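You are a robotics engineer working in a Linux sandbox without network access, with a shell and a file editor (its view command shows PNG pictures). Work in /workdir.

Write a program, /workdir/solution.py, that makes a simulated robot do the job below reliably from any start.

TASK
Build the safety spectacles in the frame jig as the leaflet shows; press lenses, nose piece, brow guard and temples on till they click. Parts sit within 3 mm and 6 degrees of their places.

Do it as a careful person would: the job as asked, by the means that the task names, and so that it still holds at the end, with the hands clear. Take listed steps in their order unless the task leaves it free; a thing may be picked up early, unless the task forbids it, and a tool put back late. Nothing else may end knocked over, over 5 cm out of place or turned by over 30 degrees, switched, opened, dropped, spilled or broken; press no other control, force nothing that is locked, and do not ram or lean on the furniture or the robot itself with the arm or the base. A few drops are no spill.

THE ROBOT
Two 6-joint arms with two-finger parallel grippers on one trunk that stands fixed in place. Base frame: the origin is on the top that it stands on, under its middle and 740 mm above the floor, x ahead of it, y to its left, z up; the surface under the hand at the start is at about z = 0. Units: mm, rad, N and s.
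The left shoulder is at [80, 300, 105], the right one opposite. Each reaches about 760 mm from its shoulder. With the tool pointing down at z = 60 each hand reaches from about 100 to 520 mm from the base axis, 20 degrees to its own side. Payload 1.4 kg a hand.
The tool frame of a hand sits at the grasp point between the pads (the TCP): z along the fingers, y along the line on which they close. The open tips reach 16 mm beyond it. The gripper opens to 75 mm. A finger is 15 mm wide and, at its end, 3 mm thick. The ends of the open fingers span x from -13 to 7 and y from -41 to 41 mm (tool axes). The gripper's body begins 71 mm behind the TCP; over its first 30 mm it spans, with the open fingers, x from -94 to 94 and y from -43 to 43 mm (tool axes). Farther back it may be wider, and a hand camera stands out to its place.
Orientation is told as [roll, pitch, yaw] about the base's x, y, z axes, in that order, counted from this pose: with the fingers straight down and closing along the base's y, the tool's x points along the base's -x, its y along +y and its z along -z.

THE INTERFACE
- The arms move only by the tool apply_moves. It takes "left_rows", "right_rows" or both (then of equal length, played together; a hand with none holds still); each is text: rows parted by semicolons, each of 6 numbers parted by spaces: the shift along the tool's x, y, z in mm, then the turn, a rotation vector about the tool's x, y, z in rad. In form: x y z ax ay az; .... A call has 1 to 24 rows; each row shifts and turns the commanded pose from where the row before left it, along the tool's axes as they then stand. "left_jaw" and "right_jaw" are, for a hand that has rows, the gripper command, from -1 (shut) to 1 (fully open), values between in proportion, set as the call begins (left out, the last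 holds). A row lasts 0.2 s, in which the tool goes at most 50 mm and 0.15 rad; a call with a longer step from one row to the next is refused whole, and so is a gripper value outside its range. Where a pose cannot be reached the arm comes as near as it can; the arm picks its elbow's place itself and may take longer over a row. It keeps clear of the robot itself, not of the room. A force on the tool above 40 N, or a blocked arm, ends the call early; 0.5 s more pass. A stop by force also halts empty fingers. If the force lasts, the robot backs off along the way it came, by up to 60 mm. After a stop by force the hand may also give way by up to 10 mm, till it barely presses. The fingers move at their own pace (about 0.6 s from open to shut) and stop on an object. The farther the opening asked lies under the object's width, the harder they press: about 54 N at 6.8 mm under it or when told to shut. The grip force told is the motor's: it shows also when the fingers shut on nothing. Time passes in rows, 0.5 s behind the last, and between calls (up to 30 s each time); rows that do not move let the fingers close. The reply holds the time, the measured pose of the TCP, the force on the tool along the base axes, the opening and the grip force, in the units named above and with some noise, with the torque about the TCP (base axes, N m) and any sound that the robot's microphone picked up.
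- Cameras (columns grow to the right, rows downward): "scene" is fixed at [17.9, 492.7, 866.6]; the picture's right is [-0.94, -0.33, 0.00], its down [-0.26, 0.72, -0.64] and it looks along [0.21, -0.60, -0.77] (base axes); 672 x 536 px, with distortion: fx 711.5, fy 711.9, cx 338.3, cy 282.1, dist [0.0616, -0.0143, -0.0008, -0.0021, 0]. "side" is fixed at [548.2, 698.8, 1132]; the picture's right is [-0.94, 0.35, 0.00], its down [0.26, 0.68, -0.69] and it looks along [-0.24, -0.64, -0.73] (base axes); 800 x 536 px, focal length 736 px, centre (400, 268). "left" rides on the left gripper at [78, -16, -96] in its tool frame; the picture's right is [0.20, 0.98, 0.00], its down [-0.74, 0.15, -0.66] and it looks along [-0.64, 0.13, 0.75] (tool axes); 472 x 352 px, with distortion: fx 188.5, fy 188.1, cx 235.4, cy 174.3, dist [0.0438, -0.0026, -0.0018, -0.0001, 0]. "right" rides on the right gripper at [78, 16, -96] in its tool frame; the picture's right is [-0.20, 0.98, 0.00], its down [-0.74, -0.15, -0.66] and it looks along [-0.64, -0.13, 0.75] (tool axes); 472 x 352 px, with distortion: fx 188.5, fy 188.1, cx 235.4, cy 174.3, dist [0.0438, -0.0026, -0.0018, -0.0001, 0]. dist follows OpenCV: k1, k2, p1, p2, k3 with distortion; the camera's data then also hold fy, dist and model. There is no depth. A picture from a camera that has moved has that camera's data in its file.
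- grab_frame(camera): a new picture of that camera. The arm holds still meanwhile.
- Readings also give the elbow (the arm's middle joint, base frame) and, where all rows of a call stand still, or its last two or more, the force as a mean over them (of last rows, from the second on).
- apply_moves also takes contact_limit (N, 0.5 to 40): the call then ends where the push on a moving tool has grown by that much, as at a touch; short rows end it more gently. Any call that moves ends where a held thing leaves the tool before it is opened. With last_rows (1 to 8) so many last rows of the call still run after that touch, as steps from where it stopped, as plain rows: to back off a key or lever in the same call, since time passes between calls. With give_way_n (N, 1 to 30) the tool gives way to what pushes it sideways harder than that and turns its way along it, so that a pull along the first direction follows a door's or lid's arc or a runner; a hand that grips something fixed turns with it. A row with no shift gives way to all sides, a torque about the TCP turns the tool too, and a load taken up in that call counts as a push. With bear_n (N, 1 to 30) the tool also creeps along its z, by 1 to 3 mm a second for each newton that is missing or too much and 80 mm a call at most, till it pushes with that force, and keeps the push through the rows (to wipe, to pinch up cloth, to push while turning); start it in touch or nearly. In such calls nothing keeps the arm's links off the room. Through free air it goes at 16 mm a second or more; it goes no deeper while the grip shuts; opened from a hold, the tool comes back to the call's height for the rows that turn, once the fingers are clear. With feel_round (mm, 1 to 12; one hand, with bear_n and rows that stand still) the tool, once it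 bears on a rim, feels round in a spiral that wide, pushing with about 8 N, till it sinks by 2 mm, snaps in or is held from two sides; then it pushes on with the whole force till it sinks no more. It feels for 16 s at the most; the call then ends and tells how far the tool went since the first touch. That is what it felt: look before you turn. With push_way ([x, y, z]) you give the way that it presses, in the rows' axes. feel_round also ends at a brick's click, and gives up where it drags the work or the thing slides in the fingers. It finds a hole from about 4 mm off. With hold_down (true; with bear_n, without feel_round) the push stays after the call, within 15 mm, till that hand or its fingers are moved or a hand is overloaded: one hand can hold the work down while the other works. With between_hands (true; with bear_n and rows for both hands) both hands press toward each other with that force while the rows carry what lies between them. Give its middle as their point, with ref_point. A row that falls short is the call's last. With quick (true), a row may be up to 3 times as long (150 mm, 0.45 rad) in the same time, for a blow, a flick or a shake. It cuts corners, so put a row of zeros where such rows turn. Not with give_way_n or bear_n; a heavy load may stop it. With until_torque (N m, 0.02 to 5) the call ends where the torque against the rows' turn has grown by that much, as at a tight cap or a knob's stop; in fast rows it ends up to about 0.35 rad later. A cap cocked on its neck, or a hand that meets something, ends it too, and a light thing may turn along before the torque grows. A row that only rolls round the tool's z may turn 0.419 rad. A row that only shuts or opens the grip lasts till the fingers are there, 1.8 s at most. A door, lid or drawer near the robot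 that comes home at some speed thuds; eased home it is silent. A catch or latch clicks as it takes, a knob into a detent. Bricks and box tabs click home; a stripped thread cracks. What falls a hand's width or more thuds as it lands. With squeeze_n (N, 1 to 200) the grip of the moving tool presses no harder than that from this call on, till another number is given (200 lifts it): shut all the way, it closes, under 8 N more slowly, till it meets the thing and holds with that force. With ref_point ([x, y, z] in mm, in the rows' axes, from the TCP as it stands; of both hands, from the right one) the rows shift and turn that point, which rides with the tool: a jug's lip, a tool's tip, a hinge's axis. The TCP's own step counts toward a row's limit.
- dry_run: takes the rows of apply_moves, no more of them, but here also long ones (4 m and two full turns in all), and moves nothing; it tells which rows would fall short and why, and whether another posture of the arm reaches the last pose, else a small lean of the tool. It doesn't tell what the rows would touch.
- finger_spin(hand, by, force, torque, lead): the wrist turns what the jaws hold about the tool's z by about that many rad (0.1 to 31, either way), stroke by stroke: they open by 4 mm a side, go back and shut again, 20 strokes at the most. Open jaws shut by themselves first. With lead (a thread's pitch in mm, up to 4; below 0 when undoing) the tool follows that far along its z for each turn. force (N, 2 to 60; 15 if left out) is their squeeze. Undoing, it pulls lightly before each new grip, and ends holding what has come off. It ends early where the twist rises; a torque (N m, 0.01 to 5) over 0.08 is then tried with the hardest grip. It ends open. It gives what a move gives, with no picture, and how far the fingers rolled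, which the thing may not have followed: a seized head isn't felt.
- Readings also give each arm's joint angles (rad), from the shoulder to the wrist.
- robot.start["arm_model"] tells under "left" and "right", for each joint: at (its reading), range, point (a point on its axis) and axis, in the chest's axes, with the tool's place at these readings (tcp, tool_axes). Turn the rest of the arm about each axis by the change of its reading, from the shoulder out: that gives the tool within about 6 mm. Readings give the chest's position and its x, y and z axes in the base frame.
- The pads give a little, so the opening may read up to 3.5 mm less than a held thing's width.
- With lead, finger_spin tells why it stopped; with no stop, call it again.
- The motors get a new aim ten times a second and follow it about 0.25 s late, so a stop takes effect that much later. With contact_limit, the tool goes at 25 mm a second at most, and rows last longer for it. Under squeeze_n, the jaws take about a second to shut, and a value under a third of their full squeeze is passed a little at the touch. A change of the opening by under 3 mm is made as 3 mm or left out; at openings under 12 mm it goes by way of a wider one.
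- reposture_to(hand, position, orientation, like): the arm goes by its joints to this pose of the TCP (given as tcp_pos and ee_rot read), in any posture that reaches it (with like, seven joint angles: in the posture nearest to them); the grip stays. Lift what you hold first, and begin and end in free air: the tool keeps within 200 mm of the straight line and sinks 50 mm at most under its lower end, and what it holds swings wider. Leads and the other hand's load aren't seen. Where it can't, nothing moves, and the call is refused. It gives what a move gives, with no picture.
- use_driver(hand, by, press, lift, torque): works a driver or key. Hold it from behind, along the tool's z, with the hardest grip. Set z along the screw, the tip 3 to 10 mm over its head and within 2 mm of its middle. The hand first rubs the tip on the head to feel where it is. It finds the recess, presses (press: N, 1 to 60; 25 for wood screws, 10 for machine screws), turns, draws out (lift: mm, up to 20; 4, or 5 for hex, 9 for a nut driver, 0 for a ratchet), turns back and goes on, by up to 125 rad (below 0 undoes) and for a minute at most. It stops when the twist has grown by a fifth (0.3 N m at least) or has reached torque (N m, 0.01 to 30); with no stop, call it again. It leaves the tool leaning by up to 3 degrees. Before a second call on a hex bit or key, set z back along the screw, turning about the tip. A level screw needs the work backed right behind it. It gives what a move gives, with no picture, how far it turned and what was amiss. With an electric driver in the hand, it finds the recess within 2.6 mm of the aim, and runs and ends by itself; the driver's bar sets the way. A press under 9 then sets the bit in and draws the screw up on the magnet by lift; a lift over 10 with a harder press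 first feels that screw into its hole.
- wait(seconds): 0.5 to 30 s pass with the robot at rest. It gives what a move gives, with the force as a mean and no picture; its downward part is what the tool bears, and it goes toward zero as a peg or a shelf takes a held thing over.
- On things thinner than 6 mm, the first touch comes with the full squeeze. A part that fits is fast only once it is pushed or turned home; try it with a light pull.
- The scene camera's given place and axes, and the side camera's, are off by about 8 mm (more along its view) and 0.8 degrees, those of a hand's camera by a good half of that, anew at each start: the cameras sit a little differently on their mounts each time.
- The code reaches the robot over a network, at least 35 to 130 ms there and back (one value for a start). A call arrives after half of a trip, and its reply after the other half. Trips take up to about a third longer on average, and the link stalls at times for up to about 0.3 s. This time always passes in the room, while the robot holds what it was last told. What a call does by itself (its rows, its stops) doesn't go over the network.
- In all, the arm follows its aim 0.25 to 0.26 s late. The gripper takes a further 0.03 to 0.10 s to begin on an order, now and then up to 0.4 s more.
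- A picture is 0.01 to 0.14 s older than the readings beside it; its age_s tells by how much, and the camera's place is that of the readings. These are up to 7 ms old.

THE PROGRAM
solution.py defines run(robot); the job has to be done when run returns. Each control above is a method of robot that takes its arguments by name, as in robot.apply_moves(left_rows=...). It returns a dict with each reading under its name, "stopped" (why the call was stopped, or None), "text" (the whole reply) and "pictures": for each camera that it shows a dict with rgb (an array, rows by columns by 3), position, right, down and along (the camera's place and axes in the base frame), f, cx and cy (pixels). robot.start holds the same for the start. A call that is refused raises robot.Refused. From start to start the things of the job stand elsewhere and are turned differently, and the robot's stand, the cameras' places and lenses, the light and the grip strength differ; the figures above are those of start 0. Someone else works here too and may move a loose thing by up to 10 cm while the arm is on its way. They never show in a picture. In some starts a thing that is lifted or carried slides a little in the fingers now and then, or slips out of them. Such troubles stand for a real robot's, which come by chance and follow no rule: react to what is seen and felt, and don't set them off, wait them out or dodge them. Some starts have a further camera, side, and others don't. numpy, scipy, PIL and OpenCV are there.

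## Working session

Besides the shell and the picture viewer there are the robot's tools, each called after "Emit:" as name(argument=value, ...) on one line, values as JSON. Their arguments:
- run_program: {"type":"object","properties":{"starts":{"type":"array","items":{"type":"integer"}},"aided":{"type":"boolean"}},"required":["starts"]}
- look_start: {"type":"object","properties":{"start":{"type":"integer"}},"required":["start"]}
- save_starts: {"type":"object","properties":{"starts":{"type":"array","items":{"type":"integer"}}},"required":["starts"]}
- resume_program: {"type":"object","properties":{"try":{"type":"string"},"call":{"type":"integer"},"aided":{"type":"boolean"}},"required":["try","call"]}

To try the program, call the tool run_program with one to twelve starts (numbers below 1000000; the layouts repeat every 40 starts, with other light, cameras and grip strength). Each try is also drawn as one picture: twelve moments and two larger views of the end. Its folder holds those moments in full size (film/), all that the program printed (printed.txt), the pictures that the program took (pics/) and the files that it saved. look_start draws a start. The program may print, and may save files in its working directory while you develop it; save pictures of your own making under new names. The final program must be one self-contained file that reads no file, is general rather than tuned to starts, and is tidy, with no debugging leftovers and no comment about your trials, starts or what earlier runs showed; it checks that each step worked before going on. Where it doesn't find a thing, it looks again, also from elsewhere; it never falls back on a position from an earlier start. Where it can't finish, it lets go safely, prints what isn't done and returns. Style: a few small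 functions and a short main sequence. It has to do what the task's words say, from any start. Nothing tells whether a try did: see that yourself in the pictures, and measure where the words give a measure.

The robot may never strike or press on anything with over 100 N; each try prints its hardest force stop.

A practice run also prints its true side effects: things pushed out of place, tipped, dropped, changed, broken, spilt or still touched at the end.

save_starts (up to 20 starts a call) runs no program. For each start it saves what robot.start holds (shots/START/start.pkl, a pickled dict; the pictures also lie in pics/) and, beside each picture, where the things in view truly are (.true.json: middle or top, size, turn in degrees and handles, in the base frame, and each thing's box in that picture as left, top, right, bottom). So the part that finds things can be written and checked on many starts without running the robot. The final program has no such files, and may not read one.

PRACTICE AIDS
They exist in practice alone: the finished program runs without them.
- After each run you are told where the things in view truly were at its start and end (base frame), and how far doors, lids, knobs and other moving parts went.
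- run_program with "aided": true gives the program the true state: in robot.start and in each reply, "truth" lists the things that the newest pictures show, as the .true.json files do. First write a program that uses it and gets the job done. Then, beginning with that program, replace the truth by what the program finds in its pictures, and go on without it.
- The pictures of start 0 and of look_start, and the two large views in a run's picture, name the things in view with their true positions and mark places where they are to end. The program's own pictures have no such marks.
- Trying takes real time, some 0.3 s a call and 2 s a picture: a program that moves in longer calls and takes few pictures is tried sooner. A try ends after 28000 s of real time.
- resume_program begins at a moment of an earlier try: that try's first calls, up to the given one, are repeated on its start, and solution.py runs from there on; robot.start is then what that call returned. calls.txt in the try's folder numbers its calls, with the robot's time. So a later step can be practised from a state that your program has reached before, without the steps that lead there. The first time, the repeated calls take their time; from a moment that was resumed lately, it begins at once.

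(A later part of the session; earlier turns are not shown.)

```bash
cd /workdir; wc -l src/*.py
```

```text
    77 src/a_geo.py
   150 src/b_shapes.py
   270 src/c_vision.py
   303 src/d_arm.py
   267 src/e_bench.py
   423 src/f_look.py
   654 src/g_job.py
  2144 total
```

```bash
cd /workdir; cat src/g_job.py
```

```text
# ---------------------------------------------------------------- taking parts

def usable(bench, arm, part, place, grips, lift, slack):
    """The cost of each grip in which the arm can hold the part at a place and lift it; inf where it can't."""
    costs, widths = np.full(len(grips), np.inf), np.array([grip.width for grip in grips])
    tools = place @ np.array([grip.tool @ grip.skew for grip in grips]).reshape(-1, 4, 4)
    steep = np.flatnonzero(tools[:, 2, 2] < -0.3)
    if len(steep):
        (low, spare), (high, high_spare) = arm.solve(tools[steep]), arm.solve(shift(z=lift) @ tools[steep])
        spare = np.minimum(spare, high_spare)
        for width in set(widths[steep][spare > 0.05]):
            alike = (widths[steep] == width) & (spare > 0.05)
            way = np.linspace(low[alike], high[alike], 3).reshape(-1, 6)
            clear = bench.room(arm, way, width + slack, part, bench.parked(arm.other)).reshape(3, -1).min(0)
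            costs[steep[alike]] = np.where(clear > 0.5, 0.1 / spare[alike] + 5 / clear, np.inf)
    return costs + [grip.cost for grip in grips] + 5 * np.arccos(np.clip(-tools[:, 2, 2], -1, 1))


def seat_costs(bench, part, grips):
    place = bench.frame @ part.seat @ shift(z=min(part.entry, 2))
    costs, fine = np.full(len(grips), np.inf), [k for k, grip in enumerate(grips) if grip.cost < ROUGH]
    costs[fine] = usable(bench, bench.right, part, place, [grips[k]._replace(skew=np.eye(4)) for k in fine], part.entry + 14, 4)
    return costs


def table_costs(bench, part, place, grips):
    return usable(bench, bench.right, part, place, grips, 25, 10)


def widest(bench, arm, tool, width, part, need, stray=0):
    """The widest opening about a part that leaves the room needed, also if the hand strays by a share of the slack."""
    for slack in (40, 28, 18, 12):
        angles = arm.solve([shift(*step * [1, 1, 0]) @ tool for step in around(stray * slack)])[0]
        if bench.room(arm, angles, width + slack, part).min() > need:
            return width + slack
    return width + 8


def close_on(arm, part, place, grip):
    held = inv(arm.tool()) @ place
    arm.jaws(0, part.squeeze)
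    print("  closed", arm.robot.n, arm.side, arm.opening(), "miss", fmt(inv(held), grip.tool))  #D
    if not 0.4 * grip.width < arm.opening() < grip.width + 3:
        arm.jaws(grip.width + 14)
        arm.glide(arm.tool() @ shift(z=-25))
        raise Trouble(f"the fingers missed the {part.name}")
    squared = slid(held, -gap(held @ grip.tool @ TIPS, TIPS) * [0, 1, 0, 1, 0, 1])
    arm.load, arm.grip, arm.held = part, Grip(grip.tool, arm.opening(), grip.cost), squared


def look_again(bench, part, depth):
    """Corrects a part's place from where the right hand is; its height is known within depth."""
    fit = refit(bench, bench.right.look(), part, part.place, doubt([3, 3, depth], [0.7, 0.7, 2]))
    if fit.qualities.max() < 0.3 or apart(fit.place, part.place)[0] > 10:
        raise Trouble(f"the {part.name} is not where it was")
    part.place = fit.place


def feel_top(arm, part, tool):
    """Corrects the height of a flat part by touching its top with the shut fingertips."""
    top, tip, opening = carry(part.place, UP * part.crown / 2) + UP * part.crown / 2, lowest_tip(tool), arm.opening()
    arm.jaws(0)
    arm.glide(arm.tool(arm.hover(shift(*top - (tool @ tip)[:3, 3]) @ tool, tip, 8)))
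    found = arm.feel(tip, top[2] + 1, top[2] - 8)
    rise = arm.level(tip) + FLEX - top[2]
    print("  top", arm.robot.n, found, round(rise, 2))  #D
    arm.land(tip, top[2] + rise + 10)
    arm.jaws(opening)
    if not found:
        raise Trouble(f"the {part.name} is not to be felt")
    part.place = shift(z=rise) @ part.place


def pick(bench, part, grip):
    """Takes a part up from where it lies. At one that has fallen, the fingertips feel their way down."""
    arm, tool, part.misses = bench.right, grip.tool @ grip.skew, part.misses + 1
    flat_top = part.crown and part.shape is not GUARD and abs(part.place[2, 2]) > 0.98
    print("  pick", part.name, (tool @ TIPS)[:3, 3], "z", (part.place @ tool)[:3, 2], "y", (part.place @ tool)[:3, 1], round(grip.width, 1))  #D
    bench.open(arm, widest(bench, arm, part.place @ tool, grip.width, part, 0.3, 0.25))
    bench.travel(arm, arm.hover(part.place @ tool, TIPS, 25))
    look_again(bench, part, 1)
    if flat_top:
        feel_top(arm, part, part.place @ tool)
    arm.nudge(arm.hover(part.place @ tool, TIPS, 11))
    look_again(bench, part, 0.1 if flat_top else 1)
    tips = part.place @ tool @ TIPS
    arm.line_up(TIPS, tips, 0.7)
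    if part.handled and part.shape not in (NOSE, GUARD) and not flat_top:
        arm.feel(TIPS, tips[2, 3], tips[2, 3] - 2)
    else:
        arm.settle(TIPS, (part.place @ grip.tool @ TIPS)[2, 3])
    if arm.level(TIPS) > tips[2, 3] + 3.5:
        raise Trouble(f"the hand is held up over the {part.name}")
    place, part.handled = part.place, True
    close_on(arm, part, place, grip)
    part.place, part.misses, part.jammed = None, 0, False
    if snapped_in(bench, part, place):
        return withdraw(bench, part)
    arm.rise(25)


def let_go(bench, arm):
    part, arm.load = arm.load, None
    arm.jaws(widest(bench, arm, arm.tool(), arm.opening(), part, 3))


def put_down(bench, arm, place):
    part = arm.load
    bench.travel(arm, arm.reach(shift(z=25) @ place @ inv(arm.held)))
    arm.glide(arm.tool(arm.hover(place @ inv(arm.held), arm.held, 8)))
    arm.feel(arm.held, place[2, 3], place[2, 3] - 10)
    part.place, part.last_at = part.settled(arm.tool() @ arm.held), place[:3, 3] * [1, 1, 0]
    let_go(bench, arm)
    arm.rise(25)


def free_places(bench, arm, part, rest):
    """Poses of a part, in a rest, on free table before an arm."""
    base, dice = np.r_[arm.pivots[0, :2], 0], bench.dice
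    blocks = [box for box in bench.blocks(part) if box[1][:2].min() < 1000]
    for _ in range(300):
        point = base + carry(turn(z=dice.uniform(-50, 75) * -np.sign(base[1])), (dice.uniform(200, 400), 0, 0))
        place = shift(*point) @ turn(z=dice.uniform(0, 360)) @ rest
        if clearance(blocks, carry(place, part.shape.points[::10])) > 30:
            yield place


def set_aside(bench, arm):
    """Sets a hand's load down on free table, with the fingers over it; if possible before the right arm."""
    part, grip = arm.load, arm.grip._replace(tool=inv(arm.held))
    rest = DOWN @ arm.held
    rest = shift(z=-min(carry(rest, part.shape.points)[:, 2].min(), -18)) @ rest
    for before in (bench.right, arm):
        for place in free_places(bench, before, part, rest):
            if usable(bench, arm, part, place, [grip], 25, 10)[0] < np.inf:
                return put_down(bench, arm, place)
    raise Trouble(f"no room to set the {part.name} down")


def leaning(grip, rest):
    """A rest, leaning a little if the fingers then come more from above, so that a part drops into it; or None."""
    tool = rest @ grip.tool
    pitch = np.degrees(np.arctan2(tool[2, 0], -tool[2, 2]))
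    lean = np.sign(pitch) * np.clip(abs(pitch) - 25, 0, 30 if rest[2, 2] > 0.9 else 16)
    if abs(pitch - lean) < (36 if rest[2, 2] > 0.9 else 46) and abs(tool[2, 1]) < 0.3:
        return twist(rest, np.r_[0, 0, 0, -np.radians(lean) * tool[:3, 1]])
    return None


def stages(part, wanted):
    """The rests in which a part may be set down, each with the grips that lead on from there to a wanted one."""
    for rest in part.stages:
        yield rest, wanted
        wanted = wanted + [grip for grip in part.grips if leaning(grip, rest) is not None]


def spare_place(bench, part, grip, rest, wanted):
    """A pose on free table where the right hand can let the part drop into a rest for a wanted grip, or None."""
    options, lean = [], leaning(grip, rest)
    for place in free_places(bench, bench.right, part, rest) if lean is not None else ():
        release = on_table(part.shape, place @ inv(rest) @ lean)
        cost = table_costs(bench, part, shift(z=1) @ release, [grip])[0]
        cost += 2 * table_costs(bench, part, place, wanted).min() if cost < np.inf else 0
        options += [(cost, release)] if cost < np.inf else []
        if len(options) > 4:
            break
    return min(options, key=lambda option: option[0])[1] if options else None


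MEETING = [240, -80, 130], [360, 50, 210]  # corners of the space in which parts pass from hand to hand


def passing_costs(given, grips, need):
    """The cost of passing a part from a grip to each of some others; inf unless the hands stay so many mm apart."""
    points, radii = (np.concatenate(each) for each in zip(hand_balls(given.width), hand_balls(given.width + 12)))
    giving, rooms = (points[None], radii), np.full(len(grips), np.inf)
    tools = inv(given.tool) @ np.array([grip.tool for grip in grips]).reshape(-1, 4, 4)
    for width, (slack, back) in product({grip.width for grip in grips}, ((24, 20), (24, 0), (0, 0))):
        alike, (points, radii) = np.array([grip.width == width for grip in grips]), hand_balls(width + slack)
        room = between_bodies((carry(tools[alike] @ shift(z=-back), points), radii), giving)
        rooms[alike] = np.minimum(rooms[alike], room)
    head_on = np.clip(-tools[:, 2, 2], 0, 1)
    return np.where(rooms > need, 40 / np.maximum(rooms, need) + 3 * head_on ** 2, np.inf)


def standoff(part, grip):
    """The step back from a grip that takes the fingers clear of the part."""
    x, _, z = carry(inv(grip.tool @ TIPS), part.shape.points).T
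    return shift(z=min(z[abs(x) < 25].min(initial=0) - 12, -35))


def meeting(bench, part, giver, given, grip):
    """The giver's joint angles at which the other hand can well take the part in a grip, or None."""
    taker, dice = giver.other, bench.dice
    hands = [(arm, each.tool @ back) for arm, each in ((giver, given), (taker, grip))
             for back in (np.eye(4), standoff(part, each))]
    places = np.array([pose(axes, dice.uniform(*MEETING)) for axes in Rotation.random(1500, random_state=dice).as_matrix()])
    places = places[np.argsort(-np.min([(places @ tool)[:, :3, 2] @ (np.mean(MEETING, 0) - arm.pivots[0] - 500 * UP)
                                        for arm, tool in hands], 0))[:300]]
    for enough in (0.35, 0.25, 0.2, 0.12):
        (giving, _, taking, waiting), spares = zip(*(arm.solve(places @ tool) for arm, tool in hands))
        spare = np.min([*spares, 1.6 - giving[:, 0], 1.6 - waiting[:, 0]], 0)  # swung farther, an arm is by the mast
        best = np.argsort(-spare)[:10]
        for k in best[spare[best] > enough]:
            bare = giver.body(giving[k], given.width + 12, loaded=False)
            if (bench.room(taker, [taking[k], waiting[k]], grip.width + 24, part, bare).min() > 3
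                    and bench.room(giver, [giving[k]], given.width, part, bench.parked(taker))[0] > 10):
                return giving[k]
            spare[k] = 0
        places = np.array([twist(places[k], dice.normal(0, doubt(20, 14)) * share)
                           for k in np.argsort(-spare)[:10] for share in np.linspace(0, 1.2, 15)])
        places[:, :3, 3] = np.clip(places[:, :3, 3], *MEETING)
    return None


def relays(part, wanted):
    """The grips of the left hand from which the right one can take over in a wanted grip, with the cost of that."""
    grips = [grip._replace(tool=grip.tool @ shift(z=3 * (part.shape is TEMPLE))) for grip in part.grips]
    costs = np.min([passing_costs(grip, grips, 8) for grip in wanted[::len(wanted) // 6 + 1]], 0)
    return [grip._replace(cost=grip.cost - ROUGH * (grip.cost >= ROUGH) + cost)
            for grip, cost in zip(grips, costs) if cost < np.inf]


def next_pass(bench, part, giver, given, chain, need):
    """The other hand's grip, so many mm clear of the given one, and the giver's joint angles for it; or None.

    The chain holds the grips to choose from, for each hand in its turn; the part must be able to pass through it all.
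    """
    grips, *onward = chain
    costs = passing_costs(given, grips, need) + [grip.cost + bench.dice.uniform(0, 1) for grip in grips]
    options = [grips[k] for k in np.argsort(costs) if costs[k] < np.inf]
    for grip in (4 * options)[:25] if need < 8 else options[:25 if onward else 4]:
        angles = meeting(bench, part, giver, given, grip)
        if angles is not None and (not onward or next_pass(bench, part, giver.other, grip, onward, 8)):
            return grip, angles
    return None


def passing_grip(bench, part, grips, wanted):
    """The one of some ranked grips from which the part is best passed to the left hand and back, or None."""
    onward = relays(part, wanted) if grips else []
    costs = [(passing_costs(grip, onward, 8) + [each.cost for each in onward]).min(initial=np.inf) + rank / 10
             for rank, grip in enumerate(grips[:24])]
    options = [grips[k] for k in np.argsort(costs) if costs[k] < np.inf][:8]
    return next((grip for grip in options if next_pass(bench, part, bench.right, grip, [onward, wanted], 8)), None)


def hand_over(bench, part, giver, wanted):
    taker, chain = giver.other, [wanted] if giver is bench.left else [relays(part, wanted), wanted]
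    given = giver.grip._replace(tool=inv(giver.held))
    grip, angles = next_pass(bench, part, giver, given, chain, 3) or (None, None)
    if grip is None:
        raise Trouble(f"no way to pass the {part.name} from hand to hand")
    print("  pass", taker.side, (grip.tool @ TIPS)[:3, 3], "z", grip.tool[:3, 2], "x", grip.tool[:3, 0], passing_costs(giver.grip._replace(tool=inv(giver.held)), [grip], 0.1))  #D
    bench.travel(giver, angles)
    bench.open(taker, grip.width + 24)
    bench.travel(taker, taker.reach(giver.tool() @ giver.held @ grip.tool @ standoff(part, grip)))
    for back, mm in ((14, 6), (0, 2), (0, 1.5)):
        sight_hands(bench, part, giver, mm, mm / 4)
        taker.glide(giver.tool() @ giver.held @ grip.tool @ shift(z=-back), 5)
    close_on(taker, part, giver.tool() @ giver.held, grip)
    let_go(bench, giver)
    giver.glide(giver.tool() @ standoff(part, given))
    bench.park(giver)


def table_turn(bench, part, grip, wanted):
    """Where the part could be set down from a grip to be taken anew, or None."""
    places = (spare_place(bench, part, grip, rest, onward) for rest, onward in stages(part, wanted))
    return next((place for place in places if place is not None), None)


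def askew(grips, place):
    """The steeper of some grips, held off a little and turned one way or another: the fingers square the part."""
    skews = [(TIPS @ turn(x=lean, z=spin) @ shift(z=-back) @ inv(TIPS), np.hypot(lean, spin) / 6 + back)
             for lean, spin, back in product((-14, 0, 14), (-16, 0, 16), (1.5, 3))]
    return [grip._replace(skew=skew, cost=grip.cost + cost)
            for grip in grips if (place @ grip.tool)[2, 2] < -0.8 for skew, cost in skews]


def ranked(bench, part, grips, costs):
    """The usable grips, best first. After picks that failed, chance has a say."""
    costs = costs + bench.dice.uniform(0, 3 * part.misses, len(costs))
< truncated lines 286-293 >
...able_costs(bench, part, part.place, grips)
        later = seat_costs(bench, part, grips)
        print(part.name, "grips", len(grips), np.isfinite(later).sum(), np.isfinite(costs).sum(), "best", (costs / 2 + later).min(initial=99))  #D
        for grip in ranked(bench, part, grips, costs / 2 + later):
            return grip
        grips = ranked(bench, part, grips, costs)
        for rest, onward in stages(part, wanted):
            able = [grip for grip in grips if leaning(grip, rest) is not None]
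            for grip in sorted(able, key=lambda grip: (leaning(grip, rest) @ grip.tool)[2, 2] > -0.8)[:8]:
                if spare_place(bench, part, grip, rest, onward) is not None:
                    return grip
        if grip := passing_grip(bench, part, grips, wanted):
            return grip
    return None


def drag_plan(bench, part):
    """How the shut fingertips could touch a part and drag it to where it can be gripped in more ways; or None."""
    def along(way):
        return [shift(*way * share) @ part.place for share in (1, 0.6, 0.3, 0)]

    def grips_after(way):
        return np.isfinite(table_costs(bench, part, along(way)[0], part.grips)).sum() * bench.dice.uniform(1, 2)

    inmost = min(((grip.tool @ TIPS)[:3, 3] for grip in part.grips), key=lambda spot: norm(spot - part.shape.middle))
    top = inv(part.place) @ shift(*carry(part.place, inmost) + UP)
    touches = [Grip(top @ turn(z=yaw) @ turn(x=roll, y=pitch) @ DOWN @ inv(TIPS), 0, 0)
               for yaw, roll, pitch in product(range(0, 360, 15), (-25, 0, 25), range(-45, 50, 15))]
    costs = usable(bench, bench.right, part, part.place, touches, 25, 0)
    touches = [touches[k] for k in np.argsort(costs)[:30] if costs[k] < np.inf]
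    ways = [carry(turn(z=yaw), (length, 0, 0)) for yaw, length in product(range(0, 360, 30), (35, 70))] * bool(touches)
    ways = [way for way in ways if clearance(bench.blocks(part), carry(np.array(along(way)[:3]), part.shape.points) + 3 * UP).min() > 0]
    print("  drag options", np.isfinite(costs).sum(), len(ways))  #D
    for way in sorted(ways, key=grips_after, reverse=True):
        costs = sum(usable(bench, bench.right, part, place, touches, 25, 0) for place in along(way))
        if costs.min() < np.inf:
            return touches[np.argmin(costs)].tool, way
    return None


def drag_out(bench, part):
    """Drags a part away from where it can't be gripped."""
    arm, (touch, way) = bench.right, drag_plan(bench, part) or (None, None)
    if touch is None:
        raise Trouble(f"no way to grip the {part.name}")
    print("  drag", way, (part.place @ touch)[:3, 2])  #D
    arm.jaws(0)
    bench.travel(arm, arm.hover(part.place @ touch, TIPS, 20))
    look_again(bench, part, 1)
    arm.nudge(arm.hover(part.place @ touch, TIPS, 14))
    tips, part.handled = part.place @ touch @ TIPS, True
    arm.line_up(TIPS, tips, 1)
    arm.feel(TIPS, tips[2, 3] + 6, tips[2, 3] - 4)
    arm.play(arm.solve([shift(*way * share - 8 * UP) @ arm.tool() for share in np.linspace(0, 1.1, 16)], arm.angles())[0])
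    part.place = shift(*(arm.tool() @ TIPS - tips)[:2, 3]) @ part.place
    arm.rise(25)


def snapped_in(bench, part, place):
    return bench.right.clicks > 0 and apart(place, bench.frame @ part.seat)[0] < 8


def lies_on_seat(bench, part):
    """Whether a loose part lies on its seat so that it need not be gripped; a temple is pressed home in the grip."""
    step = gap(part.place, bench.frame @ part.seat @ shift(z=2 * part.clicks))
    near = norm(step[:2]) < 2.5 and abs(step[2]) < 3.5 and norm(step[3:]) < 0.16
    return snapped_in(bench, part, part.place) or near and not (part.jammed or part.shape is TEMPLE)


def take_up(bench, part, wanted):
    """Finds a loose part and picks it up, unless it lies on its seat."""
    locate(bench, part)
    part.place = socket_down(bench, part) if part.shape is NOSE else part.place
    part.fitted, part.last_at = lies_on_seat(bench, part), part.middle() * [1, 1, 0]
    part.lost = False
    if part.fitted:
        part.place, bench.right.grip = bench.frame @ part.seat, wanted[0]
    elif grip := first_grip(bench, part, wanted):
        pick(bench, part, grip)
    else:
        drag_out(bench, part)


def fetch(bench, part):
    """Gets the part onto its seat, or into the right hand in a grip that suits its seat."""
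    right, at_seat = bench.right, seat_costs(bench, part, part.grips)
    wanted = [part.grips[k]._replace(cost=at_seat[k]) for k in np.argsort(at_seat) if at_seat[k] < at_seat.min() + 2.5]
    for _ in range(10 * bool(wanted)):
        if part.fitted or right.load and seat_costs(bench, part, [right.grip])[0] < np.inf:
            return
        if bench.left.load:
            hand_over(bench, part, bench.left, wanted)
        elif not right.load:
            take_up(bench, part, wanted)
        elif (place := table_turn(bench, part, right.grip._replace(tool=inv(right.held)), wanted)) is not None:
            put_down(bench, right, place)
        else:
            hand_over(bench, part, right, wanted)
    raise Trouble(f"no grip on the {part.name} that suits its seat")


# ---------------------------------------------------------------- fitting parts

def offset(bench, part):
    """How far the held part is beside its seat, and how high its feet are over it."""
    local = inv(bench.frame @ part.seat) @ bench.right.tool() @ bench.right.held
    return local[:2, 3], carry(local, part.feet)[:, 2]


def likeliest(misses):
    """Where the way into the seat most likely is, after landings that missed it."""
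    spots = np.array(list(product(np.linspace(-2, 2, 21), repeat=2)))
    chance = np.exp(-(spots ** 2).sum(1))
    for miss in misses:
        chance *= 1 - 0.8 * np.exp(-1.5 * ((spots - miss) ** 2).sum(1))
    return spots[np.argmax(chance)]


def land_at(bench, part, aim, inward, depth=7):
    """Lowers the held part at a spot beside its seat. Tells whether something has held it up within a depth."""
    arm, clear = bench.right, UP + bench.frame[:3, :3] @ inward
    spot = part.seat @ shift(*aim, part.entry)
    height = 10 if part.shape is GUARD else 7
    arm.nudge(arm.hover(bench.frame @ spot @ shift(*inward) @ inv(arm.held), arm.held, height), clear=clear)
    for within in (0.6, 0.35):
        sight_work(bench)
        goal = bench.frame @ spot
        arm.line_up(arm.held, goal, within, clear)
    held_up = arm.feel(arm.held, goal[2, 3] - 1, goal[2, 3] - depth)
    state(bench, part, f"landed {aim}")  #D
    return held_up


def sight_work(bench, touching=False):
    view = bench.right.look()
    sight_frame(bench, view)
    sight_load(bench, view, touching)


def sunk(bench, part):
    return part.entry - offset(bench, part)[1].max()


def back_up(bench, part):
    if sunk(bench, part) > 5:
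        bench.right.rise(sunk(bench, part) + 7, 4)
    else:
        bench.right.land(bench.right.held, (bench.frame @ part.seat)[2, 3] + part.entry + 8)


def feel_peg(bench, part):
    """Learns how deep a part sits in the fingers by setting it down on its short peg, well beside the hole."""
    for _ in range(2):
        held_up = land_at(bench, part, (3.5 if part.shape is NOSE else 7, 0), np.zeros(3), 11)
        sight_work(bench, held_up)
        back_up(bench, part)
        if held_up:
            return
    raise Trouble(f"the peg of the {part.name} is not to be felt")


def landings(bench, part):
    """Lowers the held part onto its peg or rim again and again, and yields whenever it has gone on."""
    arm, misses = bench.right, []
    inward = np.array([-np.sign(part.seat[0, 3]), 0, 0]) * (part.shape is TEMPLE)
    above = part.seat @ shift(*8 * inward + UP * (part.entry + 18))
    bench.travel(arm, arm.reach(bench.frame @ above @ inv(arm.held)))
    if part.shape is NOSE:  # it is still squeezed out of shape
        sight_frame(bench, arm.look())
    else:
        sight_work(bench)
    if part.crown and part.sink:
        feel_peg(bench, part)
    for _ in range(12):
        held_up = land_at(bench, part, likeliest(misses), inward)
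        sight_work(bench, held_up and -7 < sunk(bench, part) < (part.sink or 4))
        beside = offset(bench, part)[0]
        off = norm(beside)
        if off < 3.5 and sunk(bench, part) > part.sink if part.sink else off < 1.6 and sunk(bench, part) > -1.5:
            yield
        elif part.sink:
            misses.append(beside)
        back_up(bench, part)
    raise Trouble(f"the {part.name} does not find its seat")


def press(bench, part, rider):
    """Presses harder and harder till the part clicks, and once more. Tells whether it has stayed in."""
    arm, start = bench.right, bench.right.angles()
    for force in (7, 13, 18, 22, 26, 30, 34):
        clicked = arm.clicks > 0
        arm.push(start, rider, force)
        state(bench, part, force, rider)  #D
        if clicked or (arm.tool(start) @ rider - arm.tool() @ rider)[2, 3] > 16:
            break
    arm.push(start, rider, 2)
    return arm.clicks > 0


def press_crown(bench, part):
    """Presses a part that lies in its seat with the shut fingertips, turned as they held it."""
    arm, grip = bench.right, bench.right.grip
    tip = lowest_tip(part.place @ grip.tool)
    crown = part.seat @ pose(grip.tool[:3, :3], (0, 1.5, part.crown + 2))
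    arm.jaws(0)
    above = arm.hover(bench.frame @ crown @ inv(tip), tip, 10)
    if apart(arm.tool(), arm.tool(above))[0] > 50:
        bench.travel(arm, arm.hover(bench.frame @ crown @ inv(tip), tip, 25))
    arm.glide(arm.tool(above))
    sight_frame(bench, arm.look())
    goal = bench.frame @ crown
    arm.line_up(tip, goal, 0.6)
    clicked = arm.feel(tip, goal[2, 3] + 1, goal[2, 3] - 6) and press(bench, part, tip)
    arm.rise(20)
    return clicked


def slide_down(bench, part):
    """Takes a part down the hinge's tongue. Tells whether it is home."""
    arm = bench.right
    arm.glide(bench.frame @ part.seat @ shift(z=-1) @ inv(arm.held), 2.5)
    state(bench, part, "down")  #D
    if part.clicks:
        return press(bench, part, arm.held)
    arm.feel(arm.held, arm.level(arm.held) - 2, (bench.frame @ part.seat)[2, 3] - 5)
    sight_work(bench)
    return abs(offset(bench, part)[1].max()) < 3


def withdraw(bench, part):
    """Lets go of a part in its seat and draws the fingers off, watching that the frame does not come along."""
    arm = bench.right
    let_go(bench, arm)
    part.place, part.fitted, start = bench.frame @ part.seat, True, arm.tool()
    for _ in range(3):
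        with suppress(Trouble):
            arm.glide(shift(z=4) @ start @ shift(z=-18), 6)
            return sight_frame(bench, arm.look())
        arm.glide(start, 4)
        arm.glide(shift(*bench.frame[:3, 0] * np.sign((inv(bench.frame) @ start)[0, 3]) * 8) @ start, 4)
        start = arm.tool()
    raise Trouble("the frame is not in its place")


def place_on_seat(bench, part):
    for _ in landings(bench, part):
        if part.crown or slide_down(bench, part):
            return withdraw(bench, part)


def mount(bench, part):
    """Puts a part on its seat and checks that it is home: it has clicked, or for a shield, it is seen there."""
    arm = bench.right
    fetch(bench, part)
    if arm.load:
        place_on_seat(bench, part)
    for _ in range(2):
        if part.crown and arm.clicks < 1:
            press_crown(bench, part)
    if not (arm.clicks > 0 if part.clicks else seen_home(bench, part)):
        part.fitted, part.jammed, part.last_at = False, part.clicks, part.middle() * [1, 1, 0]
        raise Trouble(f"the {part.name} is not home")
    print("FITTED", part.name, bench.robot.n)  #D


# ---------------------------------------------------------------- the job

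TRIES = 8


def learn_hands(bench):
    """Lifts the hands clear and finds where their cameras sit."""
    for arm in (bench.right, bench.left):
        arm.glide(shift(z=50) @ arm.tool() @ turn(y=-12), 30)
        for _ in range(4):
            if find_eye(arm):
                break
            arm.glide(shift(x=-30, z=10) @ arm.tool() @ turn(y=-8, z=20), 30)
    bench.park(bench.left)


def learn_right_arm(bench):
    find_frame(bench)
    calibrate(bench, bench.right, 5, 175)
    feel_eye(bench)
    calibrate(bench, bench.right, 8, 175)


def survey(bench):
    """Finds all parts, the tall ones from close by."""
    search(bench, bench.parts[6:] + bench.parts[:6])
    bench.unseen = []
    for part in bench.parts[6:] + bench.parts[4:6]:
        locate(bench, part)


def learn_left_arm(bench):
    bench.park(bench.right)
    calibrate(bench, bench.left, 5, 230)
    bench.park(bench.left)


def back_off(bench):
    """Takes the hands off whatever they were at, first letting go of what has snapped in or hangs by an end."""
    for arm in (bench.left, bench.right):
        with suppress(Trouble):
            if arm.load and snapped_in(bench, arm.load, arm.tool() @ arm.held):
                withdraw(bench, arm.load)
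            if not arm.load and arm.pinches():
                arm.jaws(arm.opening() + 14)
            if arm.tool()[2, 3] < 110:
                arm.rise(20)
            elif not arm.load and (bench.room(arm, [arm.angles()], arm.opening())[0] < 5
                                   or apart(arm.tool(), arm.other.tool())[0] < 120):
                arm.jaws(max(arm.opening(), 35))
                arm.glide(arm.tool() @ shift(z=-35))
    with suppress(Trouble):
        if bench.frame is not None and not bench.left.load:
            bench.park(bench.left)


def clear_hands(bench):
    """Sets down whatever the hands still hold and takes them away from the work."""
    for arm in sorted((bench.left, bench.right), key=lambda arm: bool(arm.load)):
        for _ in range(3):
            with suppress(Trouble):
                if arm.load:
                    set_aside(bench, arm)
                bench.park(arm)
                break
            back_off(bench)


def insist(bench, step, *arguments):
    """Does a step. After a trouble it backs off and does it again, every third time with empty hands."""
    for attempt in range(1, TRIES + 1):
        try:
            return step(bench, *arguments)
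        except Trouble as trouble:
            print(f"Trouble {bench.robot.n}: {trouble}.")  #D
            if bench.robot.n > LIMIT: raise  #D
            print(f"Setback: {trouble}.")
            back_off(bench)
            if attempt == TRIES:
                raise
            if attempt % 3 == 0:
                clear_hands(bench)


def run(robot):
    bench = Bench(robot)
    to_do = list(bench.parts)
    with suppress(Trouble):
        for step in (learn_hands, learn_right_arm, survey, learn_left_arm):
            insist(bench, step)
        while to_do:
            checkpoint(bench, to_do[0])  #D
            bench.right.clicks = 0
            insist(bench, mount, to_do[0])
            to_do.pop(0)
    clear_hands(bench)
    print("Not done: " + ", ".join(part.name for part in to_do) if to_do else "Done: all parts are home.")
```

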